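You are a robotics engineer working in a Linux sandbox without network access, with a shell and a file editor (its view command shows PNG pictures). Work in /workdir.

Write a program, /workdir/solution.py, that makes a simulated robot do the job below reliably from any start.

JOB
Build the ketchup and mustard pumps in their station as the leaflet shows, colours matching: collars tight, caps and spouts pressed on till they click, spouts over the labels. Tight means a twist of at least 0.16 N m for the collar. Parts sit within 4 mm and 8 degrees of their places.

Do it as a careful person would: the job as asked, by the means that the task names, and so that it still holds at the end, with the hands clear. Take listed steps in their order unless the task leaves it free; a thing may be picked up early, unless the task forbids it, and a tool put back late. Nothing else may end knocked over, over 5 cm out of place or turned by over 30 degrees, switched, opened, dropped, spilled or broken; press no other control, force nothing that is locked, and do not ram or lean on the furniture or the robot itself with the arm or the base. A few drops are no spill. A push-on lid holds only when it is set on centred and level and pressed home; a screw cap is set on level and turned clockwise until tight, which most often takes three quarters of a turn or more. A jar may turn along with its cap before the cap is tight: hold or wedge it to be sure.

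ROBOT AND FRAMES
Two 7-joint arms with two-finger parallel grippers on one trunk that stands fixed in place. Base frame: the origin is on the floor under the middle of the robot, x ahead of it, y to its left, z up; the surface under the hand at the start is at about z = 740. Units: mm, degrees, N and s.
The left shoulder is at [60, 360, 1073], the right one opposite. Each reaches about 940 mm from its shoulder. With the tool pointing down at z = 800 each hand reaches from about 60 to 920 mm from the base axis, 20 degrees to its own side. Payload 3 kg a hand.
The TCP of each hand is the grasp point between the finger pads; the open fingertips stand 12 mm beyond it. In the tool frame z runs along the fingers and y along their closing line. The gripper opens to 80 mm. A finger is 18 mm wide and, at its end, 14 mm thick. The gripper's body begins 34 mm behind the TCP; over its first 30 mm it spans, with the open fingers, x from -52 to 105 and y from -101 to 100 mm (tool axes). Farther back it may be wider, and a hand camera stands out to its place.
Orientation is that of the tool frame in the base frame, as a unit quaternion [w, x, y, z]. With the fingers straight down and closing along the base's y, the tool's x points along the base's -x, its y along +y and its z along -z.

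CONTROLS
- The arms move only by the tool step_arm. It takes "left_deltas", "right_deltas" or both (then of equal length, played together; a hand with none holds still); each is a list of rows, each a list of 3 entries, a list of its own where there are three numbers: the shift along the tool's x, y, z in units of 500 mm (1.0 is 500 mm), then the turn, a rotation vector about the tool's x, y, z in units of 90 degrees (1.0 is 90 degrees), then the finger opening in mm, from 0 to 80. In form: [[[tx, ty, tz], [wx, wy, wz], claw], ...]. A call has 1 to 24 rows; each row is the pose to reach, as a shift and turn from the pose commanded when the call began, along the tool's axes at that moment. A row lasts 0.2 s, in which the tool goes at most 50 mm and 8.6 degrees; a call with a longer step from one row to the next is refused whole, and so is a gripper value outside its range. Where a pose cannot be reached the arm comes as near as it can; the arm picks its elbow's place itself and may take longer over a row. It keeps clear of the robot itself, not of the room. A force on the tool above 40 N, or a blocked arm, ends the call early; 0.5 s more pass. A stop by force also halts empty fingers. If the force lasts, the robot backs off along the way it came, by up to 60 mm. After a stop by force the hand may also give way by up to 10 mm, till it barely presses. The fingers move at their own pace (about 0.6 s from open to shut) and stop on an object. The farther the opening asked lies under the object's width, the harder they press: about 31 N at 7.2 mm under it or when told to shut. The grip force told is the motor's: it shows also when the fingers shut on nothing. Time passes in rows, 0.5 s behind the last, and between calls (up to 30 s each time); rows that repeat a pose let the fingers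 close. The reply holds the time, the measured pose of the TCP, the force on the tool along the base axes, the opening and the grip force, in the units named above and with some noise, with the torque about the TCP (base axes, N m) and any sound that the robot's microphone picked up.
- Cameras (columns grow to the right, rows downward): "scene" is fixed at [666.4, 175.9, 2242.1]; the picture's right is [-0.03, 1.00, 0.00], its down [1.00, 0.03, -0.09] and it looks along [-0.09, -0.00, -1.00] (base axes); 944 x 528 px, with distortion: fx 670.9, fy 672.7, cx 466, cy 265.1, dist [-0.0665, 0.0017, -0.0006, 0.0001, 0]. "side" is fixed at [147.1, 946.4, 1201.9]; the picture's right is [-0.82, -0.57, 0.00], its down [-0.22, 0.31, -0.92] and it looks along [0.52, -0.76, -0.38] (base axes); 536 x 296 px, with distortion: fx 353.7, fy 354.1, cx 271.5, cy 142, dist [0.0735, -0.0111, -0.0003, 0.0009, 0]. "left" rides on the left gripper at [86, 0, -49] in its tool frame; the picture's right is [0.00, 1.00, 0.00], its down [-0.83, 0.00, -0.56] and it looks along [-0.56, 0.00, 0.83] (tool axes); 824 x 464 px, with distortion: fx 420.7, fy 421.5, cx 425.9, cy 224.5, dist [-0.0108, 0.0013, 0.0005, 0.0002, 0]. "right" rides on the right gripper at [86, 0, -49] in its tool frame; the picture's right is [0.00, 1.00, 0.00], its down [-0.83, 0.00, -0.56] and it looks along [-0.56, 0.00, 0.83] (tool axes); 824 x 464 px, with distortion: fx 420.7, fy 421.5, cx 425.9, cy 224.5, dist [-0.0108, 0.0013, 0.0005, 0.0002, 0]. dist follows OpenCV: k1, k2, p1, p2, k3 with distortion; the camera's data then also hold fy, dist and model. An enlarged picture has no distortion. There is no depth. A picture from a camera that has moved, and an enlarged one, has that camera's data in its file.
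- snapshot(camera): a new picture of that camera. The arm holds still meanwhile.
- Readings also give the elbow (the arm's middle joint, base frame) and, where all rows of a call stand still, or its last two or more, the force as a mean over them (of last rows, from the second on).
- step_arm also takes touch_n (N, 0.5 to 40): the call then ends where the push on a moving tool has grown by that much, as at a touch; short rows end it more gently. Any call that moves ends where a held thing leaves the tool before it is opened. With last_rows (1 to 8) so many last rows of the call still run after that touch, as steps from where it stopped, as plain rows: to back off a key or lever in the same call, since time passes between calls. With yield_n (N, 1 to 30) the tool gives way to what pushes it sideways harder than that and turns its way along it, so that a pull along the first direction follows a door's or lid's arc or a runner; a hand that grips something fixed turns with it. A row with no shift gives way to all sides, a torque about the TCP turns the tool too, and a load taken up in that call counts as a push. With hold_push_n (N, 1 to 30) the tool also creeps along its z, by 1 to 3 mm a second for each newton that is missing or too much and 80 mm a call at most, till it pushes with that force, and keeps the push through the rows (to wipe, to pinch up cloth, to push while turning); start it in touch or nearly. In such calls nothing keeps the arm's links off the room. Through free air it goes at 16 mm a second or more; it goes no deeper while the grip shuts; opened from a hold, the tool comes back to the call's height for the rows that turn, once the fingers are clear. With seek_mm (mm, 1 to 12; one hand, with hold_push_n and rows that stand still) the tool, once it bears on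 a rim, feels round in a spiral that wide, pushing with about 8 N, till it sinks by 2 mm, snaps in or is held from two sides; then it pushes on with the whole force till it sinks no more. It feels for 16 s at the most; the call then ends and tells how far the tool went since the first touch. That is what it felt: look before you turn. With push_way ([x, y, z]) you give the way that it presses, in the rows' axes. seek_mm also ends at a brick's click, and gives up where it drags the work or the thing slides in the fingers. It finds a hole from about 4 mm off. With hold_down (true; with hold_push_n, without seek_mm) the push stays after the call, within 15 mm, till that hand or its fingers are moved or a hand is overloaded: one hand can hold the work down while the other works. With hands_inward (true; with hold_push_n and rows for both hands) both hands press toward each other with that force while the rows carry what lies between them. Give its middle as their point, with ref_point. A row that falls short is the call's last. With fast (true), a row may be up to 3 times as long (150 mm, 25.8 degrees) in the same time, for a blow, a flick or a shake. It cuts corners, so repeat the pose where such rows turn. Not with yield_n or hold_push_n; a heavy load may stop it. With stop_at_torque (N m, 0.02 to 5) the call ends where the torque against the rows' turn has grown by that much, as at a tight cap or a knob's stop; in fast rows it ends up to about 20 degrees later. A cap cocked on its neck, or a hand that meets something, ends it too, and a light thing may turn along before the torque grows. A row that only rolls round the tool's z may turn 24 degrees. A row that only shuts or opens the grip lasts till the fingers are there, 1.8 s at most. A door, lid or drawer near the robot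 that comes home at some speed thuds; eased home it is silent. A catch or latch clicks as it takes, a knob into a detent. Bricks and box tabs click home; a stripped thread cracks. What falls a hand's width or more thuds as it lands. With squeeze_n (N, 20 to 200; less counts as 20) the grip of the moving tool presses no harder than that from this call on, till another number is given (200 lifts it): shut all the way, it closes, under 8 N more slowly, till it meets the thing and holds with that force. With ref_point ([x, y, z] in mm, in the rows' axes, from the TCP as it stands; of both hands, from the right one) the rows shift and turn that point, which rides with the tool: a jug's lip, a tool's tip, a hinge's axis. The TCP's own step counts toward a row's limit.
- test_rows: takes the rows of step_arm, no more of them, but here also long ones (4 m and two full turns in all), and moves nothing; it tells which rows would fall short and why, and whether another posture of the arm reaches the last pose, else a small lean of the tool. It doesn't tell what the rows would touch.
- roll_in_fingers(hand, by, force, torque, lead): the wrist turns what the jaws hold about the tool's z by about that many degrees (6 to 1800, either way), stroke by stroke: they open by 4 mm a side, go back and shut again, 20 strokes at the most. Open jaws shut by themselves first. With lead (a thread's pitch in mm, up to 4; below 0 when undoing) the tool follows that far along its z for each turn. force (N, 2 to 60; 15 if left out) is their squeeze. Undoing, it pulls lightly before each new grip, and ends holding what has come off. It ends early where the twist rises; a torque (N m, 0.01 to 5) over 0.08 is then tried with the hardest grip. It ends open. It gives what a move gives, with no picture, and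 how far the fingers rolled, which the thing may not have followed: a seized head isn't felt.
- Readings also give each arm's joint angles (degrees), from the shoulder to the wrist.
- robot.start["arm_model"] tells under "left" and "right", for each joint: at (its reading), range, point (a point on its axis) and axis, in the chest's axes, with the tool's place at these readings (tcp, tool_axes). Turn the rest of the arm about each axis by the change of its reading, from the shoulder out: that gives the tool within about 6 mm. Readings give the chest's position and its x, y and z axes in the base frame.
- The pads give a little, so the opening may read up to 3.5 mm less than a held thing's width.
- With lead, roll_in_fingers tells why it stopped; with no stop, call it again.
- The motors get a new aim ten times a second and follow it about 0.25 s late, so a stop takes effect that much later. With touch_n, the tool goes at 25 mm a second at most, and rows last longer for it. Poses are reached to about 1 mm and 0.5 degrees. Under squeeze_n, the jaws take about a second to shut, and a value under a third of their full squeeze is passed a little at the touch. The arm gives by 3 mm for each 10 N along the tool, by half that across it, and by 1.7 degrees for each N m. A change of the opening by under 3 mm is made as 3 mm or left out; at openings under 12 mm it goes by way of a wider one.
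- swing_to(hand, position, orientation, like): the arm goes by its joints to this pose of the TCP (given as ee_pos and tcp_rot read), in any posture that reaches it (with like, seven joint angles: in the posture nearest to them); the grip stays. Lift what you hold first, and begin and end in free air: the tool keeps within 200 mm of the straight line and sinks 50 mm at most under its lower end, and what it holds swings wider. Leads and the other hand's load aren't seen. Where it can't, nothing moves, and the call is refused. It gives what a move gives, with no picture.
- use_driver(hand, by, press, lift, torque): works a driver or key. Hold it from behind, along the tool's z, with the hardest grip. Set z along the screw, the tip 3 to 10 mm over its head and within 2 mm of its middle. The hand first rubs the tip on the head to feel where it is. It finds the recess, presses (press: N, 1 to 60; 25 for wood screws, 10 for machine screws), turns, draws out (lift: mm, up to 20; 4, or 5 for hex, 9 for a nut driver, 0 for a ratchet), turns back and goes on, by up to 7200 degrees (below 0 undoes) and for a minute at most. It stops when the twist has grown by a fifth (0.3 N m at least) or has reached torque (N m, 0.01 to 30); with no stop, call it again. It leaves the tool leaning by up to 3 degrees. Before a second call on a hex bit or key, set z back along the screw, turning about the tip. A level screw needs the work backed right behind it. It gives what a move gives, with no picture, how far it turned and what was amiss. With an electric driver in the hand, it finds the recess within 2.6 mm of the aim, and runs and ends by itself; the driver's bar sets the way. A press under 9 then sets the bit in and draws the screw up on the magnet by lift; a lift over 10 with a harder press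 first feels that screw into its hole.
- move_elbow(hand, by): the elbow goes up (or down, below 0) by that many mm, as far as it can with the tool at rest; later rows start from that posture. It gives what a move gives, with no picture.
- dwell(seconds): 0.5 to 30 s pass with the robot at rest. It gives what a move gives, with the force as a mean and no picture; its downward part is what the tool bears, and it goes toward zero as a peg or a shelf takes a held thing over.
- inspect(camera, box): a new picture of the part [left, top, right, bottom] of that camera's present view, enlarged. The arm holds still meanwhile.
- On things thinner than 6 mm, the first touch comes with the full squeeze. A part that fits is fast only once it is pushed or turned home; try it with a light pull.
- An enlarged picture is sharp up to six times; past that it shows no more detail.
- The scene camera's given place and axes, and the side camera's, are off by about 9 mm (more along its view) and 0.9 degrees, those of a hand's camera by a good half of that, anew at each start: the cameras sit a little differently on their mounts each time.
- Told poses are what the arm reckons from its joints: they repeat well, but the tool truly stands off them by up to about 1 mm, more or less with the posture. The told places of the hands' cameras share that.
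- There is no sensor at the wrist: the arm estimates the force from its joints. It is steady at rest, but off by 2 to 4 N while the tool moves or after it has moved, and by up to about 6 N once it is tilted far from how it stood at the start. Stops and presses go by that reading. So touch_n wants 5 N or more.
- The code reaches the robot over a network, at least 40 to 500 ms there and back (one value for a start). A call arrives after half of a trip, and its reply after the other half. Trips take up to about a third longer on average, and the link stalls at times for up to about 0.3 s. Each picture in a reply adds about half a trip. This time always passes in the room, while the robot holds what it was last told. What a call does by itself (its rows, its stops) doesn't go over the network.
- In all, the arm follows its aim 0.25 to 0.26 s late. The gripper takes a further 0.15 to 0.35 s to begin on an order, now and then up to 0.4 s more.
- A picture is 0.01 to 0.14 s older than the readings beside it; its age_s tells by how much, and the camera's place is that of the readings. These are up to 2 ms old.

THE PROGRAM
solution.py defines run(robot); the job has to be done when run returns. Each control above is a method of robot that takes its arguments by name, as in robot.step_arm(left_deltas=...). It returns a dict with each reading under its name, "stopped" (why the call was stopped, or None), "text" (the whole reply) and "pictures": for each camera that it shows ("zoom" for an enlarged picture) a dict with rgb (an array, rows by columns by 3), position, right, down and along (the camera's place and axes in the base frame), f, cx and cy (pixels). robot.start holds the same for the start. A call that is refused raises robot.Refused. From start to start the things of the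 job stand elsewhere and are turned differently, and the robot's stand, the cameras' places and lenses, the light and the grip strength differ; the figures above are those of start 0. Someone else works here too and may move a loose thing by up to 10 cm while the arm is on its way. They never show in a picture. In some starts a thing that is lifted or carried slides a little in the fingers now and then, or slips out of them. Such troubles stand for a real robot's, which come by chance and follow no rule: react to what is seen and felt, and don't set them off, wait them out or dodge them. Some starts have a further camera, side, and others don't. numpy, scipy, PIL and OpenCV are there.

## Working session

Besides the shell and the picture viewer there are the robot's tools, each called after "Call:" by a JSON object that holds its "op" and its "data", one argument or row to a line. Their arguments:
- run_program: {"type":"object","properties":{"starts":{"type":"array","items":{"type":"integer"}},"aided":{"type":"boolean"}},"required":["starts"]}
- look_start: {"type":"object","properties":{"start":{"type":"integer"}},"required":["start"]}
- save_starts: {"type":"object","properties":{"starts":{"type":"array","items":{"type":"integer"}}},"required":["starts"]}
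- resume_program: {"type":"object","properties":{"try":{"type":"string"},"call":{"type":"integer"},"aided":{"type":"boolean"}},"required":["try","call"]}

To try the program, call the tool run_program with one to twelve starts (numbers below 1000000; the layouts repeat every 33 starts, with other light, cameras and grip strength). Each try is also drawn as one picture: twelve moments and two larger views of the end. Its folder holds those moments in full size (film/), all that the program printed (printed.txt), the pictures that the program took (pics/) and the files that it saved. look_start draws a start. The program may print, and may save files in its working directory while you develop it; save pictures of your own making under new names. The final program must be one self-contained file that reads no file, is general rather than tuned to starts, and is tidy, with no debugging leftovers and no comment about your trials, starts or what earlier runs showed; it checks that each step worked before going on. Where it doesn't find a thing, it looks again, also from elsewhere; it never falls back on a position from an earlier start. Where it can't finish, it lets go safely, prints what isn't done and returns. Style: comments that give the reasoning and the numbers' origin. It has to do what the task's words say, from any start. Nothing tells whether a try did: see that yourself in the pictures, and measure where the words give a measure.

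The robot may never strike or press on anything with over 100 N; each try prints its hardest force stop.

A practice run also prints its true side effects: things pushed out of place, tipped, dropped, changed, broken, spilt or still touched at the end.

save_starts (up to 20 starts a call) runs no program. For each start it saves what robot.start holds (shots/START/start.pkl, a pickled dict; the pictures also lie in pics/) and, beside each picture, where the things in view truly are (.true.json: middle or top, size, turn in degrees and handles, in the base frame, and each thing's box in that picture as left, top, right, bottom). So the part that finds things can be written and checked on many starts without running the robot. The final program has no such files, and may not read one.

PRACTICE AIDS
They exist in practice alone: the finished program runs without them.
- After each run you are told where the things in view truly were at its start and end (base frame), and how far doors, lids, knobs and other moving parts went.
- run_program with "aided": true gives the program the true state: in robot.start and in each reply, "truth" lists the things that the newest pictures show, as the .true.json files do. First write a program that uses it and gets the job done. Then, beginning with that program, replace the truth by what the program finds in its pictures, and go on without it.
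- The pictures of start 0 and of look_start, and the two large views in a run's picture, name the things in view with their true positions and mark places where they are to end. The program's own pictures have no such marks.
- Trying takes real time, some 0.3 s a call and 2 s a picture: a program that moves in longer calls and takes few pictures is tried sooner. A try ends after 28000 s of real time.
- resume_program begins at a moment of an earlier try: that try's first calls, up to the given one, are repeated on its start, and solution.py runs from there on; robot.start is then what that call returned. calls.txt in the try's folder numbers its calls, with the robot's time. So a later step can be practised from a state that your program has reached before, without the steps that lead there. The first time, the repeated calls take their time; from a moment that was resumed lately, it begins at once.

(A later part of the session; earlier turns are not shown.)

```bash
cd /workdir; cat src/a_geometry.py src/b_kinematics.py src/c_solids.py src/d_shapes.py
```

```text
import heapq
import re
from contextlib import suppress
from dataclasses import dataclass
from functools import cached_property, lru_cache
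from itertools import cycle, islice, product
from types import SimpleNamespace

import cv2
import numpy as np
from scipy.ndimage import gaussian_filter, map_coordinates
from scipy.optimize import differential_evolution, least_squares, minimize
from scipy.spatial.transform import Rotation

# ----------------------------------------------------------------------------------------------
# Geometry. A pose is a 4 x 4 matrix in mm; angles are degrees unless a name says otherwise.
# ----------------------------------------------------------------------------------------------

X, Y, Z = np.eye(3)


def unit(v):
    v = np.asarray(v, float)
    return v / np.maximum(np.linalg.norm(v, axis=-1, keepdims=True), 1e-12)


def pose(rotation=np.eye(3), position=(0, 0, 0)):
    T = np.zeros(np.broadcast_shapes(np.shape(rotation)[:-2], np.shape(position)[:-1]) + (4, 4))
    T[..., :3, :3], T[..., :3, 3], T[..., 3, 3] = rotation, position, 1
    return T


def shift(*offset):
    return pose(position=offset if len(offset) == 3 else offset[0])


def spin(axis, radians):
    """Rotation matrices about one unit axis (Rodrigues' formula)."""
    K = np.array([[0, -axis[2], axis[1]], [axis[2], 0, -axis[0]], [-axis[1], axis[0], 0]])
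    radians = np.asarray(radians, float)[..., None, None]
    return np.eye(3) + np.sin(radians) * K + (1 - np.cos(radians)) * (K @ K)


def turn(axis, degrees, about=(0, 0, 0)):
    R = spin(unit(axis), np.radians(degrees))
    return pose(R, about - R @ about)


def back(T, mm):
    return T @ shift(0, 0, -mm)


def up(T, mm):
    return shift(0, 0, mm) @ T


def raised(T, z):
    return up(T, max(0, z - T[2, 3]))


def inverse(T):
    R = np.swapaxes(T[..., :3, :3], -1, -2)
    return pose(R, -(R @ T[..., :3, 3:])[..., 0])


def apply(T, points):
    return np.asarray(points, float) @ T[:3, :3].T + T[:3, 3]


def rotation_vector(T):
    return cv2.Rodrigues(np.ascontiguousarray(T[:3, :3]))[0][:, 0]


def twist(vector, position=(0, 0, 0)):
    """The pose with this rotation vector (radians) and position."""
    return pose(cv2.Rodrigues(np.array(vector, float))[0], position)


def angle_between(a, b):
    return np.degrees(np.arccos(np.clip(np.sum(unit(a) * unit(b), -1), -1, 1)))


def apart(A, B):
    """Distance and angle between two poses."""
    return np.linalg.norm(A[:3, 3] - B[:3, 3]), np.degrees(np.linalg.norm(rotation_vector(inverse(A) @ B)))


def between(A, B, step_mm, step_degrees):
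    """Evenly spaced poses on the straight way from A (left out) to B."""
    distance, angle = apart(A, B)
    count = int(max(1, np.ceil(distance / step_mm), np.ceil(angle / step_degrees)))
    D = inverse(A) @ B
    return [A @ twist(rotation_vector(D) * k / count, D[:3, 3] * k / count) for k in range(1, count + 1)]


def aligned(T, direction):
    """T turned about its origin, by the shortest way, until its z axis has that direction."""
    axis = np.cross(T[:3, 2], direction)
    axis = axis if np.linalg.norm(axis) > 1e-9 else T[:3, 0]
    return turn(axis, angle_between(T[:3, 2], direction), T[:3, 3]) @ T


def heading(vector):
    return np.degrees(np.arctan2(vector[1], vector[0]))


def wrap(degrees):
    return (degrees + 180) % 360 - 180


# Fingers down, closing along the base's y, the camera on the robot's side.
DOWN = pose(np.diag([-1.0, 1.0, -1.0]))


def leaning(position, azimuth, lean):
    """Tool pose whose wrist leans towards that azimuth; a positive lean raises the camera's side."""
    return shift(position) @ turn(Z, azimuth) @ turn(Y, lean) @ DOWN
# ----------------------------------------------------------------------------------------------
# Arm kinematics, from the model that the robot gives. Joint angles are radians here.
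# ----------------------------------------------------------------------------------------------

# The forearm's middle line, from the wrist along the fifth and the sixth joint's axis: it bends aside round the wrist.
FOREARM = np.array([(-384, 0), (-290, 0), (-200, 25), (-130, 65), (-65, 70), (0, 70), (0, 0)])


def swept_angle(axis, a, b):
    """The turn about the axis that brings a towards b."""
    return np.arctan2(np.cross(a, b) @ axis, np.sum(a * b, -1) - (a @ axis) * (b @ axis))


def turns_for(axis, vector, onto, value):
    """Both turns of the vector about the axis after which its part along `onto` has that value."""
    fixed = (vector @ axis) * (axis @ onto)
    a, b = vector @ onto - fixed, np.cross(axis, vector) @ onto
    with np.errstate(invalid="ignore", divide="ignore"):
        spread = np.arccos((value - fixed) / np.hypot(a, b))
    return np.arctan2(b, a) + np.stack([spread, -spread])


def rotated(R, v):
    return (R @ v[..., None])[..., 0]


class Chain:
    def __init__(self, start, side):
        model = start["arm_model"][side]
        chest = pose(np.array(start["chest axes"]).T, start["chest position"])
        self.zero = np.radians(model["at"])
        self.low, self.high = np.radians(model["range"]).T
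        self.points = apply(chest, model["point"])
        self.axes = unit(np.array(model["axis"]) @ chest[:3, :3].T)
        self.tool = chest @ pose(Rotation.from_matrix(np.array(model["tool_axes"]).T).as_matrix(), model["tcp"])
        self.wrist = apply(inverse(self.tool), self.points[4])
        self.length = np.linalg.norm(np.diff(self.points[[0, 3, 4]], axis=0), axis=1).sum()
        # The arms are each other's mirror images, which reverses their axes.
        self.handedness = np.sign((self.points[4] - self.points[3]) @ self.axes[4])

    def forward(self, q):
        """Tool pose, and each joint's point and axis, for one posture or an array of them."""
        T, points, axes = pose(position=np.zeros(q.shape[:-1] + (3,))), [], []
        for i, (point, axis) in enumerate(zip(self.points, self.axes)):
            points.append(T[..., :3, :3] @ point + T[..., :3, 3])
            axes.append(T[..., :3, :3] @ axis)
            R = spin(axis, q[..., i] - self.zero[i])
            T = T @ pose(R, point - R @ point)
        return T @ self.tool, np.stack(points, -2), np.stack(axes, -2)

    def drift(self, q, offsets):
        """The motion from the told to the true tool pose, if the joints' zeros are off by these milliradians."""
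        return self.forward(q + offsets / 1000)[0] @ inverse(self.forward(q)[0])

    def spine(self, q):
        """Points inside the links, from the elbow to the last joint's housing, for one posture or an array of them."""
        T, points, axes = self.forward(q)
        forearm = points[..., 4:5, :] + self.handedness * FOREARM @ axes[..., 4:6, :]
        return np.concatenate([points[..., 3:4, :], forearm, (T[..., :3, 3] + self.wrist[2] * T[..., :3, 2])[..., None, :]], -2)

    def overreach(self, T):
        """By how much the arm is too short for a pose, or for each of an array of them."""
        shoulder = inverse(T)[..., :3, :] @ np.r_[self.points[0], 1]
        beside = np.linalg.norm(shoulder[..., :2], axis=-1) - np.linalg.norm(self.wrist[:2])
        return np.hypot(beside, shoulder[..., 2] - self.wrist[2]) - (self.length - 3)

    def room(self, q):
        """Degrees left to the nearest joint limit."""
        return np.degrees(np.minimum(q - self.low, self.high - q).min(-1))

    def postures(self, T):
        """Postures that reach T.

        With the last joint chosen the rest is closed form: the shoulder-to-wrist distance gives the
        elbow, the shoulder's place as seen from the hand gives the wrist, and what is left of the
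        rotation gives the three shoulder joints.
        """
        axes, shoulder, elbow, wrist, flange = self.axes, *self.points[[0, 3, 4, 6]]
        motion = T @ inverse(self.tool)
        t7 = np.arange(self.low[6], self.high[6], np.radians(3)) - self.zero[6]
        seen = spin(axes[6], t7) @ (apply(inverse(motion), shoulder) - flange) + flange - wrist
        fore, upper = wrist - elbow, shoulder - elbow
        t4 = turns_for(axes[3], fore, upper, (fore @ fore + upper @ upper - np.sum(seen ** 2, -1)) / 2)
        t4 = np.fmax(*np.radians(wrap(np.degrees(t4 + self.zero[3])))) - self.zero[3]
        unbent = spin(axes[3], -t4) @ upper - fore
        t6 = turns_for(axes[5], seen, axes[4], unbent @ axes[4])
        t5 = swept_angle(axes[4], rotated(spin(axes[5], t6), seen), unbent)
        outer = spin(axes[3], t4) @ spin(axes[4], t5) @ spin(axes[5], t6) @ spin(axes[6], t7)
        inner = motion[:3, :3] @ np.swapaxes(outer, -1, -2)
        t2 = turns_for(axes[1], axes[2], axes[0], inner @ axes[2] @ axes[0])
        t1 = swept_angle(axes[0], spin(axes[1], t2) @ axes[2], inner @ axes[2])
        t3 = swept_angle(axes[2], axes[1], rotated(spin(axes[1], -t2) @ spin(axes[0], -t1), inner @ axes[1]))
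        q = np.stack(np.broadcast_arrays(t1, t2, t3, t4, t5, t6, t7), -1).reshape(-1, 7) + self.zero
        q = q[np.isfinite(q).all(1)]
        q = (q - self.low) % (2 * np.pi) + self.low
        # Keep to the family of postures with the upper arm ahead of the trunk and the wrist unflipped:
        # between these the joints have short ways.
        return q[(self.room(q) > 4) & (np.abs(q[:, [0, 2, 4]]) < np.radians([115, 115, 135])).all(1)]

    def strain(self, q):
        """Grows with a swung-out elbow, a twisted forearm, a stretched arm and joints near their ends. It grows with
        a straight wrist, too: there the arm is soft, and may flip into postures from which it finds no way out."""
        degrees = np.degrees(q)
        near_end = np.maximum(0, 1 - np.degrees(np.minimum(q - self.low, self.high - q)) / 25)
        stretched, straight = np.maximum(0, 1 - (degrees[..., 3] - 27) / 30), np.clip(1 - degrees[..., 5] / 35, 0, 1)
        return np.sum((degrees[..., [0, 2, 4]] / [110, 110, 130]) ** 2, -1) + 3 * np.sum(near_end ** 2, -1) + 2 * stretched ** 2 + 6 * straight ** 2

    def follow(self, q, way):
        """The postures on straight lines through these poses; none if the joints can't go there with room to spare."""
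        postures = []
        for T in (T for A, B in zip(way, way[1:]) for T in between(A, B, 60, 20)):
            for _ in range(12):
                F, points, axes = self.forward(q)
                # 300 mm weigh as much as one radian.
                error = np.r_[(T[:3, 3] - F[:3, 3]) / 300, rotation_vector(T @ inverse(F))]
                if np.linalg.norm(error) < 1e-3:
                    break
                J = np.vstack([np.cross(axes, F[:3, 3] - points).T / 300, axes.T])
                q = q + J.T @ np.linalg.solve(J @ J.T + 1e-3 * np.eye(6), error)
            # At 27 degrees the elbow is stretched out.
            if np.linalg.norm(error) > 2e-3 or self.room(q) < 4 or q[3] < np.radians(32):
                return []
            postures.append(q)
        return postures
# ----------------------------------------------------------------------------------------------
# Solids. Every shape is a few convex pieces; a piece is a stack of rings of corner points.
# ----------------------------------------------------------------------------------------------


def circle(centre, axis, radius, count=32):
    axis = unit(axis)
    u = unit(np.cross(Y if abs(axis[0]) > 0.9 else X, axis))
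    return centre + radius * spin(axis, np.arange(count) * 2 * np.pi / count) @ u


def lathe(*profile, at=(0, 0)):
    """A round piece along z, from pairs of height and radius."""
    return np.array([circle(np.array([*at, z]), Z, radius) for z, radius in profile])


def slab(*profile):
    """A four-sided piece along z, from triples of height, x range and y range."""
    return np.array([[[x[0], y[0], z], [x[1], y[0], z], [x[1], y[1], z], [x[0], y[1], z]] for z, x, y in profile], float)


def box(x, y, z):
    return slab((z[0], x, y), (z[1], x, y))


def pipe(path, radius):
    """The pieces of a tube along a line of points."""
    path = np.array(path, float)
    ways = unit(np.diff(path, axis=0))
    rings = [circle(p, way, radius, 16) for p, way in zip(path, [ways[0], *(ways[:-1] + ways[1:]), ways[-1]])]
    return [np.array(pair) for pair in zip(rings, rings[1:])]


def bounding_planes(piece):
    """Sixteen planes round the piece and one at each end, as rows of normal and offset."""
    axis = unit(np.cross(piece[0, 1] - piece[0, 0], piece[0, 2] - piece[0, 1]))
    axis = axis * np.sign(axis @ (piece[-1].mean(0) - piece[0].mean(0)))
    outward = spin(axis, np.arange(16) * np.pi / 8) @ unit(piece[0, 1] - piece[0, 0])
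    first, last = (piece[0] @ outward.T).max(0), (piece[-1] @ outward.T).max(0)
    length = axis @ (piece[-1].mean(0) - piece[0].mean(0))
    taper = (last - first) / length * (len(piece) == 2)
    normals = np.vstack([unit(outward - taper[:, None] * axis), axis, -axis])
    return np.c_[normals, -(piece.reshape(-1, 3) @ normals.T).max(0)]


def evenly(line, spacing):
    """Points along a line of points, no farther apart than the spacing."""
    way = np.r_[0, np.cumsum(np.linalg.norm(np.diff(line, axis=0), axis=1))]
    steps = np.linspace(0, way[-1], int(np.ceil(way[-1] / spacing)) + 1)
    return np.stack([np.interp(steps, way, column) for column in line.T], 1)


class Solid:
    def __init__(self, *pieces, planes=None, shades=""):
        self.pieces, self.shades = pieces, np.broadcast_to(shades, len(pieces))
        self.planes = np.array([bounding_planes(p) for p in pieces]).reshape(-1, 18, 4) if planes is None else planes
        self.low = np.array([p.min((0, 1)) for p in pieces]).reshape(-1, 3)
        self.high = np.array([p.max((0, 1)) for p in pieces]).reshape(-1, 3)

    def at(self, T, shade=None):
        return Solid(*(apply(T, p) for p in self.pieces), planes=self.planes @ inverse(T), shades=shade or self.shades)

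    def __add__(self, other):
        return Solid(*self.pieces, *other.pieces, planes=np.r_[self.planes, other.planes], shades=np.r_[self.shades, other.shades])

    def only(self, chosen):
        return Solid(*(self.pieces[k] for k in np.flatnonzero(chosen)), planes=self.planes[chosen])

    def skin(self, spacing):
        """Points all over the surface."""
        points = []
        for piece in self.pieces:
            ends = piece[[0, -1]].mean(1, keepdims=True) + 0 * piece[:1]
            rings = np.concatenate([ends[:1], piece, ends[1:]])
            for a, b in zip(rings, rings[1:]):
                for t in np.linspace(0, 1, int(np.linalg.norm(b - a, axis=1).max() / spacing) + 2):
                    ring = a + t * (b - a)
                    edges = zip(ring, np.roll(ring, 1, 0)) if len(ring) == 4 else [[*ring, ring[0]]]
                    points += [evenly(np.array(edge), spacing) for edge in edges]
        points = np.vstack(points)
        # Where points crowd, the outermost one of each small cell is enough.
        points = points[np.argsort(-np.linalg.norm(points - points.mean(0), axis=1))]
        return points[np.unique(np.round(points / (0.7 * spacing)), axis=0, return_index=True)[1]]

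    def near(self, low, high):
        return self.planes[(self.low < high).all(1) & (self.high > low).all(1)]

    def distances(self, points, reach=12):
        """How far each point lies outside the solid (below 0: inside), up to `reach`."""
        planes = self.near(points.min(0) - reach, points.max(0) + reach)
        if not len(planes):
            return np.full(len(points), float(reach))
        return np.minimum((planes[..., :3] @ points.T + planes[..., 3:]).max(1).min(0), reach)

    def hides(self, eye, points, slack=0.0):
        """Whether the line of sight to each point passes through a piece that is grown by `slack`."""
        planes = self.near(np.minimum(points.min(0), eye) - slack, np.maximum(points.max(0), eye) + slack)
        start = (planes[..., :3] @ eye + planes[..., 3] - slack)[..., None]
        rate = planes[..., :3] @ (points - eye).T + 1e-9
        crossing = -start / rate
        enters, leaves = np.where(rate < 0, crossing, 0).max(1), np.where(rate > 0, crossing, 1).min(1)
        return (np.maximum(enters, 0) < np.minimum(leaves, 1)).any(0)


@lru_cache(64)
def fingers(opening):
    """The task gives the fingertips; behind the pads the pictures show the fingers flaring outward."""
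    inner = opening / 2
    tip = box((-9, 9), (inner, inner + 14), (-7, 12))
    root = slab((-35, (-11, 11), (inner, inner + 27)), (-22, (-11, 11), (inner, inner + 27)))
    flare = slab((-22, (-11, 11), (inner, inner + 26)), (-7, (-9.5, 9.5), (inner, inner + 15)))
    return Solid(*(piece * [1, side, 1] for piece in (tip, root, flare) for side in (1, -1)))


# The hand behind the fingers, as the other hand's camera shows it: palm, plug box, camera, its stalk,
# flange, and the knob and cable beside the flange.
HAND = Solid(slab((-100, (-31, 31), (-102, 102)), (-34, (-19, 19), (-102, 102))),
             box((-53, -20), (-18, 18), (-78, -38)),
             apply(shift(93, 0, -60) @ turn(Y, -34), box((-14, 14), (-14, 14), (-14, 14))),
             *pipe([(25, 0, -92), (90, 0, -62)], 6),
             lathe((-160, 46), (-100, 46)),
             box((-22, 22), (-92, 92), (-138, -100)))
# ----------------------------------------------------------------------------------------------
# The things of the job, as measured in enlarged pictures. A part's z is up when it is built in.
# ----------------------------------------------------------------------------------------------

TABLE = 740
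COLOURS = ("red", "yellow")

# The station's origin is the middle of its top; the labels are on its -y side.
STATION_TOP = TABLE + 95
WELLS = {"red": -66, "yellow": 66}
STATION = Solid(box((-132, 132), (-62, -50), (-95, 0)), box((-132, 132), (50, 62), (-95, 0)),
                *(box(x, (-50, 50), (-95, 0)) for x in ((-132, -116), (-16, 16), (116, 132))))
STATION += Solid(*(box((x - 52, x + 52), (-62, -61), (-75, -12)) for x in WELLS.values()), shades=COLOURS)
# The room that the finished pumps take up.
PUMPS = Solid(box((-122, 122), (-56, 56), (0, 85)))

# The left rack, from the middle of its plate's top; the right one is its mirror image.
RACK_TOP = TABLE + 8
RACK_PLATE = box((-140, 140), (-120, 120), (-8, 0))
RACK_FITTINGS = [box((19, 131), (y - 2.5, y + 2.5), (0, 89)) for y in (-3.5, 101.5)] + [
    lathe((0, radius), (height, radius), at=at) for at, radius, height in
    (((-105, -80), 8.5, 4), ((-45, -80), 8.5, 4), ((25, -75.5), 6.5, 16), ((95, -75.5), 17, 10), ((-45, 69.5), 11, 12))]

# A pump body's origin is the middle of its plate's top. Both necks end 18 mm above it.
AXIS, BARREL, OUTLET, NECK = np.eye(4), shift(0, 17, 0), shift(0, -33, 0), 18


@dataclass(eq=False)
class Grip:
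    """A round place to grip a part by: a frame on its axis, its width, and its lowest and highest z."""
    frame: np.ndarray
    width: float
    low: float
    high: float


class Kind:
    """A kind of part.

    shown: the solid that shows its shade; steel: the bare steel on a coloured part.
    spins: the turns about z that change its outline; alike: poses with nearly the same outline, and
    marks: points on necks and holes that tell these apart.
    """

    def __init__(self, name, shown, grips, steel=Solid(), spins=(0,), alike=(), marks=np.zeros((1, 3))):
        self.name, self.shown, self.steel, self.solid, self.grips = name, shown, steel, shown + steel, grips
        self.spins, self.alike, self.marks = spins, alike, marks
        self.middle, self.skin, self.round = (shown.low[0] + shown.high[0]) / 2, self.solid.skin(8), len(spins) == 1


def rod(radius, low, high, at=(0, 0)):
    return lathe((low, radius), (high, radius), at=at)


def mouth(radius, z, at=(0, 0)):
    return circle(np.array([*at, z]), Z, radius, 6)


BODY = Kind("body",
            Solid(box((-56, 56), (-56, 56), (-4, 0)), slab((-11, (-47, 47), (-47, 47)), (-4, (-49.5, 49.5), (-49.5, 49.5)))),
            [Grip(BARREL, 31, 0, 18), Grip(BARREL, 30, -85, -11)],
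            Solid(rod(15.5, 0, NECK, (0, 17)), rod(11.5, 0, NECK, (0, -33)), rod(15, -85, -11, (0, 17)),
                  *pipe([(0, -33, -11), (0, -33, -62), (0, 3, -77)], 4.5)),
            spins=(0, 22, 45, 67),
            alike=[turn(Z, spin) @ turn(X, flip, (0, 0, -2)) for spin in (0, 90, 180, 270) for flip in (0, 180)][1:],
            marks=np.vstack([mouth(12, NECK, (0, 17)), mouth(9.5, NECK, (0, -33)), mouth(8, -50, (0, 17)), mouth(8, -80, (0, 17))]))
BALL = Kind("ball", Solid(lathe(*((7 * np.sin(a), 7 * np.cos(a)) for a in np.radians(np.arange(-80, 81, 20))))), [Grip(AXIS, 14, -2.5, 2.5)])
SPRING = Kind("spring", Solid(rod(10.75, -35, 35)), [Grip(AXIS, 21.5, -33, 33)])
PLUNGER = Kind("plunger", Solid(rod(5, 13.5, 75), rod(11.75, 0, 13.5)), [Grip(AXIS, 10, 14, 74), Grip(AXIS, 23.5, 1, 13)])
COLLAR = Kind("collar", Solid(rod(21, 0, 18)), [Grip(AXIS, 42, 0, 18)], alike=[turn(X, 180, (0, 0, 9))], marks=mouth(2, 18.3))
CAP = Kind("cap", Solid(lathe((0, 18), (18.5, 18), (20.3, 13), (21.5, 7), (22, 1))), [Grip(AXIS, 36, 0, 18)],
           alike=[turn(X, 180, (0, 0, 10))], marks=mouth(2, -0.3))
SPOUT = Kind("spout",
             Solid(lathe((0, 15), (19.5, 15), (25.5, 8.5)),
                   *pipe([(0, 0, 25), (0, 0, 38), (0, -2.5, 43), (0, -8, 45.3), (0, -53, 43.3), (0, -58.5, 40), (0, -62.4, 31)], 5)),
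             [Grip(AXIS, 30, 0, 19.5), Grip(AXIS, 10, 28, 42), Grip(shift(0, -8, 45.3) @ turn(X, 92.5), 10, 0, 45)],
             spins=range(0, 360, 30))

# The leaflet's stand, from the middle of its foot: a tent whose front leans back by 27 degrees. Its fine
# print looks like a spring's coils.
LEAFLET = Solid(slab((0, (-98, 98), (-212, 212)), (285, (45, 60), (-212, 212))), shades="steel")
```

```bash
cd /workdir; cat src/i_arm.py src/j_steps.py
```

```text
# ----------------------------------------------------------------------------------------------
# An arm: its readings, its moves, and the room that it needs.
# ----------------------------------------------------------------------------------------------

# Swings begin and end with the TCP this high. They may sink by 50 mm, a held part hangs up to 95 mm
# lower, and a finished pump stands 180 mm above the table.
CRUISE = TABLE + 300
# A hand comes in along its fingers from this far: on a thing at rest, and on one in the other hand.
NEAR, FAR = 55, 130
# The fingers open this much wider than a part to take it, and to let it go.
TAKING, LETTING = 9, 7
# The force reading is up to 4 N off in motion; the station slides at about 14 N from the side.
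TOUCH = 8
# The links are this thick round their middle line.
LINK = 60
HAND_SKIN = HAND.skin(7)


class Setback(Exception):
    """Something went wrong that a new look and a new try may mend."""


class Refusal(Setback):
    """The robot didn't make a move, or not all of it."""


@lru_cache(None)
def finger_skin(opening):
    return fingers(opening).skin(3.5)


def clearance(solid, T, opening, thinnings=(14, 1)):
    """The room between the solid and a hand at T, up to 6 mm. The hand's body is known 2 mm less well than its fingers."""
    for thinning in thinnings:
        room = min(solid.distances(apply(T, finger_skin(opening)[::thinning]), 6).min(),
                   solid.distances(apply(T, HAND_SKIN[::thinning]), 8).min() - 2)
        if room < -2:
            break
    return room


def rows_through(*way):
    """Poses on straight lines from the first of these through the others, well within a row's limits."""
    return [T for A, B in zip(way, way[1:]) for T in between(A, B, 40, 7.5)]


class Arm:
    def __init__(self, cell, side):
        self.cell, self.side, self.chain = cell, side, Chain(cell.robot.start, side)
        self.outward = 1 if side == "left" else -1
        self.rest = leaning([340, 400 * self.outward, CRUISE + 80], 0, 0)
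        self.camera, self.offsets, self.opening = CAMERA, np.zeros(7), 80

    def reading(self, name):
        return np.array(self.cell.reading[f"{self.side}_{name}"])

    @property
    def told(self):
        return pose(Rotation.from_quat(np.roll(self.reading("tcp_rot"), -1)).as_matrix(), self.reading("ee_pos"))

    @property
    def tool(self):
        return self.chain.drift(self.posture, self.offsets) @ self.told

    @property
    def posture(self):
        return np.radians(self.reading("joint angles"))

    @property
    def gap(self):
        return float(self.reading("finger_gap"))

    @property
    def load(self):
        return next((part for part in self.cell.parts if part.holder is self), None)

    @property
    def other(self):
        return next(arm for arm in self.cell.arms if arm is not self)

    def hand(self):
        return (HAND + fingers(self.gap)).at(self.tool)

    def solid(self):
        """The hand and the arm from the elbow on as a pipe."""
        spine = self.chain.spine(self.posture)
        return self.hand() + Solid(*pipe(spine[[0, 1, 2, 4, 6, 7, 8]], LINK + 5), *pipe(apply(self.tool, [-290 * Z, -150 * Z]), LINK - 5))

    def has_room(self, q, solid, margin):
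        """Whether hand, load, wrist and elbow keep that far from the solid in this posture."""
        skin = [HAND_SKIN[::5], finger_skin(self.opening)[::5]] + ([apply(self.load.place, self.load.kind.skin)] if self.load else [])
        return (solid.distances(apply(self.chain.forward(q)[0], np.vstack(skin)), margin).min() >= margin
                and solid.distances(self.chain.spine(q), margin + LINK).min() >= margin + LINK)

    def posture_costs(self, postures, solid):
        """What speaks against each posture: its strain, and links within 30 mm of the solid. Under 8 mm is too
        near, as the robot doesn't keep the elbow quite where it is planned."""
        spines = self.chain.spine(postures)
        room = solid.distances(spines.reshape(-1, 3), LINK + 30).reshape(spines.shape[:2]).min(1) - LINK
        return np.where(room > 8, self.chain.strain(postures) / 2 + 2 * (1 - room / 30) ** 2, np.inf)

    def postures(self, T, solid):
        """Up to three different postures for T, the best first."""
        options, chosen = self.chain.postures(T), []
        costs = self.posture_costs(options, solid) if len(options) else []
        for k in np.argsort(costs)[:40]:
            if len(chosen) < 3 and costs[k] < np.inf and all(np.abs(options[k] - q).max() > 0.3 for q in chosen):
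                chosen.append(options[k])
        return chosen

    def reach(self, ways, solid):
        """For ways of poses that start alike: the cost of following them all from one posture, and the posture
        in which the first way then ends. An easy posture costs nothing."""
        best = np.inf, None
        for q in self.postures(ways[0][0], solid) if self.chain.overreach(np.concatenate(ways)).max() < 0 else []:
            if best[0] > 0.5 and all(paths := [self.chain.follow(q, way) for way in ways]):
                cost = max(0, self.posture_costs(np.vstack([q, *paths]), solid).max() - 0.4)
                best = (cost, paths[0][-1]) if cost < best[0] else best
        return best

    def call(self, control, **arguments):
        """Calls a control and keeps its readings; a lost load or a bump is a setback."""
        try:
            reply = self.cell.reading = getattr(self.cell.robot, control)(**arguments)
        except self.cell.robot.Refused as refusal:
            raise Refusal(f"the robot refused a move: {refusal}") from refusal
        stopped = reply["stopped"] or ""
        self.cell.sounds += " ".join(re.findall(r"heard:.*", reply["text"]))
        log(self.side, control, self.tool[:3, 3], "F", self.reading("force"), "M", self.reading("ft_torque") * 100, "gap", self.gap, stopped, *re.findall(r"(?m)^(?!left_|right_|chest|time|stopped|left joints|right joints).+", reply["text"]))
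        for arm in self.cell.arms:
            # A held thing reads up to 3.5 mm under its width.
            part = arm.load
            if part and (arm.gap < part.grip.width - 5 or arm is self and "left the tool" in stopped):
                part.lose()
                raise Setback(f"the {part} slipped out of the {arm.side} hand")
        if ("limit" in stopped or "block" in stopped) and "touch_n" not in arguments:
            raise Setback(f"the {self.side} arm met something")
        return stopped

    def play(self, poses, start=None, **options):
        """Goes through the poses, a row each. Rows count from the commanded pose, which is taken to be the tool's
        unless it is given. Gives the reason if the arm was stopped on the way."""
        stopped = ""
        for k in range(0, len(poses), 24):
            steps = [inverse(poses[k - 1] if k else self.tool if start is None else start) @ T for T in poses[k:k + 24]]
            rows = [[(D[:3, 3] / 500).tolist(), (rotation_vector(D) / (np.pi / 2)).tolist(), float(self.opening)] for D in steps]
            stopped = stopped or self.call("step_arm", **{f"{self.side}_deltas": rows}, **options)
        return stopped

    def move(self, *way):
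        """Rows count from the commanded pose, which a press leaves deeper than the tool: a second call makes up for that."""
        self.play(rows_through(self.tool, *way))
        if apart(self.tool, way[-1])[0] > 6:
            self.play(rows_through(self.tool, way[-1]))
        if apart(self.tool, way[-1])[0] > 15:
            raise Refusal(f"the {self.side} arm fell short")

    def feel_way(self, T):
        """Goes towards T till it touches something. After a soft touch it tries once more, as the force reading wavers."""
        for _ in range(2):
            start = self.tool
            stopped = self.play(rows_through(self.tool, T), touch_n=TOUCH)
            if "as was asked" not in stopped or min(apart(self.tool, T)[0], apart(self.tool, start)[0]) < 1.5 or np.linalg.norm(self.reading("force")) > TOUCH:
                break

    def set_fingers(self, opening):
        self.opening = opening
        self.play([self.tool])

    def press(self, newtons, **options):
        """Pushes straight down with this force for two seconds."""
        self.play([self.tool] * 10, hold_push_n=newtons, push_way=(-self.tool[2, :3]).tolist(), **options)

    def let_go(self, distance=NEAR):
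        """Opens the fingers if they are shut, and draws them back."""
        if self.opening == 0:
            self.set_fingers(min(80, self.gap + LETTING + 1.5))
        self.move(back(self.tool, distance))

    def way_out(self, *way):
        """The way, continued straight up past the pumps and on to the height for swings. There it is drawn in if the
        arm would stretch: the wrist lies 210 mm behind the TCP, and is at ease within 700 mm of the shoulder."""
        inward = (self.chain.points[0] - back(way[-1], 210)[:3, 3]) * [1, 1, 0]
        pull = max(0, np.linalg.norm(inward) - 700) * unit(inward)
        return [*way, raised(way[-1], CRUISE - 70), shift(pull) @ raised(way[-1], CRUISE)]

    def rise(self):
        if self.tool[2, 3] < CRUISE - 30:
            self.move(*self.way_out(self.tool)[1:])

    def descend(self, T):
        self.move(raised(T, CRUISE - 70), T)

    def park(self):
        if apart(self.tool, self.rest)[0] > 30:
            self.swing(self.rest, beside_other=True)

    def routes(self, ends):
        """Ways through joint space to one of these postures: first straight, then by a stop at which each joint has
        done its own share of the way, and which strays ever farther."""
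        chance = np.random.default_rng(int(self.cell.reading["time"]))
        yield from ([end] for end in ends)
        for stray, end in zip(np.linspace(0, 0.8, 400), cycle(ends)):
            stop = self.posture + chance.random(7) * (end - self.posture) + chance.normal(0, stray, 7)
            if self.chain.room(stop) > 10 and stop[3] > np.radians(45):
                yield [stop, end]

    def is_free(self, route, solid):
        """Whether the route is clear of the solid, and keeps to the bounds within which the robot swings."""
        legs = [np.linspace(a, b, 13) for a, b in zip([self.posture, *route], route)]
        for leg in legs:
            path = self.chain.forward(leg)[0][:, :3, 3]
            aside = np.linalg.norm(path[:, None] - np.linspace(path[0], path[-1], 25), axis=2).min(1)
            if aside.max() > 195 or path[:, 2].min() < path[[0, -1], 2].min() - 48:
                return False
        return all(self.has_room(q, solid, 15) for q in np.vstack([leg[1:] for leg in legs])[:-1])

    def swing(self, T, like=None, beside_other=False):
        """Through free air to T. The other arm makes room unless it is meant to be near."""
        # With a joint at its end the arm may not get all the way up; the route is checked from wherever it is.
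        with suppress(Refusal):
            self.rise()
        line = np.linspace(self.tool[:3, 3], T[:3, 3], 8)
        if not beside_other and self.other.solid().distances(np.vstack([line, line + 200 * Z]), 260).min() < 260:
            self.other.park()
        solid = self.cell.solid(self.load) + self.other.solid()
        routes = self.routes(([] if like is None else [like]) + self.postures(T, solid))
        # The robot refuses a way on which it would meet itself.
        for route in islice((route for route in routes if self.is_free(route, solid)), 25):
            with suppress(Refusal):
                for aim, q in zip([*self.chain.forward(np.array(route))[0][:-1], T], route):
                    self.call("swing_to", hand=self.side, position=aim[:3, 3].tolist(), like=np.degrees(q).tolist(),
                              orientation=np.roll(Rotation.from_matrix(aim[:3, :3]).as_quat(), 1).tolist())
                return
        raise Setback(f"the {self.side} arm finds no way")

    def look(self):
        """A picture of this hand's camera, once the arm is at rest: it follows its aim late."""
        self.call("dwell", seconds=0.5)
        picture = self.cell.robot.snapshot(camera=self.side)["pictures"][self.side]
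        return View(picture, self, fingers(self.gap).at(self.tool) + self.other.solid())
# ----------------------------------------------------------------------------------------------
# The leaflet's steps.
# ----------------------------------------------------------------------------------------------

# A part waits this far above its entry, and the hand this far back from there, while it looks at the pump.
HOVER, STAND_OFF = 20, 40
# The plunger's rod ends this high above the plate.
ROD_TOP = 67


class Step:
    """A kind's place on one pump. Heights are those of the part's origin above the plate's top.

    entry: where it would strike if it were off centre; release: where the hand lets go; seat: where it ends.
    """

    def __init__(self, colour, name, kind, axis, entry, release, seat):
        self.colour, self.name, self.kind, self.axis = colour, f"{colour} pump's {name}", kind, axis
        self.entry, self.release, self.seat = entry, release, seat
        # The part in work, whether it went missing right over its place, and how far it has been screwed.
        self.part, self.dropped, self.turned = None, False, 0

    def frame(self, cell, height):
        """The part's pose on its way in, at that height."""
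        body = cell.part(BODY, self.colour)
        return (body.pose if body.built else cell.station @ shift(WELLS[self.colour], 0, 5)) @ self.axis @ shift(0, 0, height)

    def settle(self, cell):
        self.part.holder, self.part.place, self.part.built = None, self.frame(cell, self.seat), True


def leaflet_steps():
    # The fingertips reach up to 8 mm past a ball's middle; a spring is guided once 30 mm of it are in the barrel.
    steps = [("body", BODY, AXIS, 85, 0, 0),
             ("barrel ball", BALL, BARREL, NECK + 10, NECK + 10, -77),
             ("spring", SPRING, BARREL, NECK + 35, NECK + 5, -43),
             ("plunger", PLUNGER, BARREL, NECK, -8, -8),
             ("collar", COLLAR, BARREL, ROD_TOP, 16, 12),
             ("cap", CAP, BARREL, ROD_TOP, 55, 55),
             ("outlet ball", BALL, OUTLET, NECK + 10, NECK + 10, 7),
             ("spout", SPOUT, OUTLET, NECK, 3.5, 3.5)]
    return [Step(colour, *step) for step in steps for colour in COLOURS]
```

```bash
cd /workdir; cat src/j_cell.py src/n_job.py
```

```text
# ----------------------------------------------------------------------------------------------
# The work cell: what is where, and the looks that find it out.
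# ----------------------------------------------------------------------------------------------

# Tool poses for the left arm's survey (x, y, z, azimuth, lean, roll); the right arm's are their mirror images.
# The first three show the leaflet, whose print serves the calibration. The others were chosen so that each
# spot of the table is seen from several sides, past the racks and the station.
SURVEY = [(690, 60, 1100, 0, -45, -45), (690, 60, 1100, 0, -30, 0), (690, 60, 1100, 0, -45, 45),
          (650, 110, 1050, 90, 0, 0), (450, 150, 1050, 0, 0, 0), (450, 350, 1050, 0, -15, 0), (450, 440, 1130, 0, 0, 0),
          (590, 440, 1050, -45, 0, 0), (660, 150, 1050, -90, -15, 0), (800, 440, 1090, -135, 0, 0),
          (800, 440, 1050, -180, 15, 0), (800, 150, 1130, -180, 15, 0), (660, 150, 1130, -180, 30, 0)]
# No hand gets down to the table farther ahead than this.
FARTHEST = 965


def aimed(place, azimuth, lean):
    """The leaning tool pose, at the height for swings, whose camera looks at the place."""
    camera = leaning((0, 0, CRUISE), azimuth, lean) @ CAMERA
    seen = camera[:3, 3] + camera[:3, 2] * (place[2] - camera[2, 3]) / camera[2, 2]
    return leaning(place - seen + CRUISE * Z, azimuth, lean)


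class Part:
    def __init__(self, kind, shade):
        self.kind, self.shade, self.built, self.clicked = kind, shade, False, False
        # The place is the pose in the holder's tool frame, or in the base frame; None while the part is missing.
        self.place = self.holder = self.grip = self.last_seen = None
        # What went wrong so far: tool poses, places where the part wasn't to be had, and mishaps in its present hold.
        self.failures, self.letdowns, self.fumbles = [], [], 0

    def __str__(self):
        return f"{self.shade} {self.kind.name}"

    @property
    def pose(self):
        return self.place if self.holder is None else self.holder.tool @ self.place

    @pose.setter
    def pose(self, T):
        self.place = T if self.holder is None else inverse(self.holder.tool) @ T

    @property
    def middle(self):
        return apply(self.pose, self.kind.middle)

    def letdowns_here(self):
        return sum(np.linalg.norm(place - self.middle) < 8 for place in self.letdowns)

    def lose(self):
        self.place, self.holder, self.last_seen = None, None, self.middle
        self.built, self.clicked, self.fumbles = False, False, 0


class Cell:
    def __init__(self, robot):
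        self.robot, self.reading, self.sounds = robot, robot.start, ""
        self.arms = [Arm(self, side) for side in ("left", "right")]
        self.parts = [Part(kind, colour) for kind in (BODY, SPOUT, PLUNGER, COLLAR, CAP) for colour in COLOURS]
        self.parts += [Part(kind, "steel") for kind in [SPRING] * 2 + [BALL] * 4]
        self.room, self.station, self.station_in_doubt = Solid(box((0, 2000), (-2000, 2000), (0, TABLE))), None, False
        self.tour_offsets = cycle([(0, 25, 0), (-50, -30, 0), (30, 60, 30)])
        # The corners of the part of the table that the hands reach.
        self.low = self.high = None

    def part(self, kind, colour):
        return next(part for part in self.parts if part.kind is kind and part.shade == colour)

    def solid(self, *without):
        """All that is known, but for the given parts."""
        solid = self.room if self.station is None else self.room + STATION.at(self.station)
        return sum((part.kind.solid.at(part.pose, part.shade) for part in self.parts if part.pose is not None and part not in without), solid)

    def move_built(self, motion, pump=None):
        """Moves what is built in at that pump's place, or else the station with all in it."""
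        for part in self.parts:
            if part.built and (pump is None or np.linalg.norm(part.pose[:2, 3] - pump[:2]) < 60):
                part.pose = motion @ part.pose
        if pump is None:
            self.station = motion @ self.station

    def views_from(self, arm, poses):
        views = []
        for T in poses:
            with suppress(Setback):
                arm.swing(T)
                views.append(arm.look())
        return views

    def tour(self):
        """Views of the whole table; each tour takes them from slightly other places."""
        offset = next(self.tour_offsets)
        return [view for arm in self.arms for view in self.views_from(
            arm, [leaning(np.add([x, arm.outward * y, z], offset), arm.outward * azimuth, lean) @ turn(Z, arm.outward * roll)
                  for x, y, z, azimuth, lean, roll in SURVEY])]

    def survey(self, views):
        """Calibrates with the views of a tour, and finds all things in them."""
        calibrate(self.arms, views)
        self.low, self.high, self.room = find_furniture(views, (350, -850), (1250, 900))
        self.high[0] = min(self.high[0], FARTHEST)
        self.station = find_station(views, self.low, self.high)
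        if self.station is not None:
            self.identify(views, self.low, self.high)

    def identify(self, views, low, high):
        """Seeks the missing parts between these corners. Large kinds come first: they hide the small ones."""
        grid = Grid((*(low - 40), TABLE + 2), (*high, TABLE + (180 if any(part.built for part in self.parts) else 140)), 4)
        for kinds in [BODY], [SPOUT, PLUNGER, COLLAR, CAP], [SPRING], [BALL]:
            for shade in *COLOURS, "steel":
                missing = [part for part in self.parts if part.pose is None and part.kind in kinds and part.shade == shade]
                if missing:
                    finds = (find_balls(len(missing), views, low, high, self.solid()) if BALL in kinds else
                             find_parts([part.kind for part in missing], shade, views, grid, self.solid()))
                    for kind, T, share in finds:
                        # A round part is spun till its x is level: so is then a grasp of azimuth 0 or 90.
                        T = T @ turn(Z, heading(T[2]) + 90) if kind.round else T
                        next(part for part in missing if part.kind is kind and part.pose is None).pose = rested(kind, T, 8)
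                        log("found", shade, kind.name, T[:3, 3], T[:3, 2] * 100, round(share, 2), truth(kind, T))

    def doubt(self, part):
        """Takes a part off the map. A place that disappoints again and again holds something else."""
        part.letdowns.append(part.middle)
        if part.letdowns_here() == 4:
            self.room += part.kind.solid.at(part.pose)
        part.lose()

    def confirm(self, part, view):
        """Checks in a close view that a part is still there, and corrects its place. One view can't tell the
        distance, least of all to a spring's blurred outline; what counts is the place between the fingers.
        Where the view tells nothing, the fingers will."""
        kind, known, doubt = part.kind, self.solid(part), 0.15 if part.kind is SPRING else 0.7
        points = outline(view, kind.shown.at(part.pose), 2)[0]
        if not len(points) or telling(view, points, part.shade, known).mean() < (0.9 if kind is BALL else 0.4):
            log("confirm", part, "hidden", truth(kind, part.pose, view.tool))
            return
        if kind is BALL:
            T, share = fit_ball(part.middle, [view], known, 6)
            T = shift(0.7 * (T[:3, 3] - part.middle)) @ part.pose
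        else:
            T, share = fit(kind, part.shade, part.pose, [view], leeway((doubt, 2, doubt), 2 * doubt, view.tool), (6, 3, 2), known)
        log("confirm", part, T[:3, 3], round(share, 2), "moved", (apply(T, kind.middle) - part.middle) @ view.tool[:3, :3], truth(kind, T, view.tool))
        if share > (0.3 if part.shade == "steel" else 0.42):
            part.pose = up(T, (part.middle - apply(T, kind.middle))[2])
        # If other views have found the part here again, they are right.
        elif not part.letdowns_here():
            self.doubt(part)
            raise Setback(f"the {part} isn't where it was")

    def refit_pump(self, colour, view):
        """Refits a pump's plate, which is level and at a known height. Tells whether it shows."""
        body = self.part(BODY, colour)
        T, share = fit(BODY, colour, body.pose, [view], leeway((10, 10, 0.4), (0.1, 0.1, 5)), (10, 6, 3, 2), self.solid(body))
        log("pump", colour, T[:3, 3], round(share, 2), "moved", T[:3, 3] - body.pose[:3, 3], round(apart(T, body.pose)[1], 1), truth(BODY, T))
        self.station_in_doubt = share < 0.5
        # A pump has some play in its well; beyond that it is the station that has moved.
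        if not self.station_in_doubt:
            self.move_built(T @ inverse(body.pose), None if max(apart(T, body.pose)) > 2 else body.pose[:3, 3])
        return not self.station_in_doubt

    def measure_pump(self, colour, view):
        if not self.refit_pump(colour, view):
            raise Setback(f"the {colour} pump isn't where it was")

    def views_round(self, place):
        """Views of a place from all sides that the nearest empty hand can get to."""
        arm = min(self.arms, key=lambda arm: (arm.load is not None, -arm.outward * place[1]))
        poses = []
        for azimuth in np.arange(75, -226, -60) * arm.outward:
            options = [aimed([*place[:2], TABLE], azimuth, lean) for lean in (0, 15, 30, 45, -15)]
            poses += [T for T in options if arm.postures(T, self.solid())][:1]
        return self.views_from(arm, poses)

    def view_down(self, arm, place):
        """A view from straight above a place: the camera looks 34 degrees aside of the fingers."""
        options = sorted((aimed(place, azimuth, 30) for azimuth in range(0, 360, 30)), key=lambda T: apart(T, arm.tool)[1])
        return self.views_from(arm, islice((T for T in options if arm.postures(T, self.solid())), 1))

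    def surroundings(self, place, reach):
        """Views round a place and then of the whole table, each with the corners of what they show."""
        if place is not None:
            place = np.clip(place[:2], self.low, self.high)
            yield self.views_round(place), np.maximum(place - reach, self.low), np.minimum(place + reach, self.high)
        yield self.tour(), self.low, self.high

    def search(self, part):
        """Looks for a missing part, first round the place where it was last."""
        place, part.last_seen = part.last_seen, None
        for views, low, high in self.surroundings(place, 200):
            self.identify(views, low, high)
            if part.pose is not None:
                break

    def search_station(self):
        for views, low, high in self.surroundings(self.station[:3, 3], 280):
            T = find_station(views, low, high, 0.12)
            if T is not None:
                # The labels may not show in these views, and nobody turns the station round.
                T = min(T, T @ turn(Z, 180), key=lambda T: apart(T, self.station)[1])
                log("station", T[:3, 3], "moved", apart(T, self.station))
                self.move_built(T @ inverse(self.station))
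                self.station_in_doubt = False
                return
        raise Setback("the station is nowhere to be seen")
# ----------------------------------------------------------------------------------------------
# The job.
# ----------------------------------------------------------------------------------------------

TRIES = 10


def withdraw(cell):
    """After a setback both hands get clear of the work; one that holds a part keeps it."""
    for arm in cell.arms:
        room = (cell.solid() + arm.other.hand()).distances(arm.tool[None, :3, 3], 50)[0]
        if arm.load is None and (arm.opening == 0 or room < 50):
            with suppress(Setback):
                arm.let_go(80)
    for arm in cell.arms:
        with suppress(Setback):
            arm.rise()


def blocker(cell, part):
    """A small loose part without which a hand could get at this one, if there is any."""
    loose = [other for other in cell.parts if other is not part and other.kind is not BODY and other.pose is not None]
    for other in sorted(loose, key=lambda other: np.linalg.norm(other.middle - part.middle))[:3]:
        place, other.place = other.place, None
        plan, other.place = picking(cell, part, tight=False), place
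        if plan:
            return other
    return None


def hemmed_in(cell):
    """The parts that no hand will get at with ease when their turn comes, as the pumps grow in the way; ahead of
    them, those that block them now."""
    places, found = [part.place for part in cell.parts], []
    for step in leaflet_steps():
        step.part = choose_part(cell, step)
        if step.kind is not BODY and step.part.pose is not None:
            plan = picking(cell, step.part, tight=False)
            found.append((step.part, plan.cost if plan else np.inf))
        step.settle(cell)
    for part, place in zip(cell.parts, places):
        part.place, part.built = place, False
    hemmed = []
    for part, later in found:
        if later > 3:
            plan = picking(cell, part)
            log("hemmed", part, part.middle, round(later, 1), plan and round(plan.cost, 1))
            if plan is None:
                hemmed = [blocker(cell, part), *hemmed, part]
            elif later > plan.cost + 1:
                hemmed.append(part)
    return list(dict.fromkeys(filter(None, hemmed)))


def clear_away(cell, step, hemmed):
    """Lays the hemmed-in parts on free patches, as soon as they can be got at. What a setback has left of
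    that, in a hand or astray, comes first."""
    for part in [part for part in cell.parts if part not in hemmed] + hemmed:
        if part is step.part or part.built:
            continue
        if part in hemmed and part.pose is not None and (plan := picking(cell, part)):
            hemmed.remove(part)
            pick(cell, part, plan)
        if part.holder:
            set_down(cell, part)
        elif part.last_seen is not None:
            cell.search(part)


def carry_out(cell, step, hemmed):
    """Does a step, taking it up again after each setback. Tells whether it is done."""
    for _ in range(TRIES):
        try:
            if cell.station_in_doubt:
                cell.search_station()
            clear_away(cell, step, hemmed)
            put_in(cell, step)
            if step.kind is COLLAR:
                screw_down(cell, step)
            elif step.kind in (CAP, SPOUT):
                press_home(cell, step)
            return True
        except Setback as setback:
            print(f"{step.name}: {setback}")
            withdraw(cell)
    return False


def run(robot):
    cell, steps = Cell(robot), leaflet_steps()
    # What three tours don't show is sought again when its turn comes.
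    for _ in range(3):
        if cell.station is None or any(part.pose is None for part in cell.parts):
            cell.survey(cell.tour())
    if cell.station is not None:
        hemmed = hemmed_in(cell)
        while steps and carry_out(cell, steps[0], hemmed):
            steps.pop(0)
    for arm in cell.arms:
        with suppress(Setback):
            if arm.load:
                set_down(cell, arm.load)
        with suppress(Setback):
            arm.park()
    print("Not done: " + ", ".join(step.name for step in steps) if steps else "Both pumps are built.")
```

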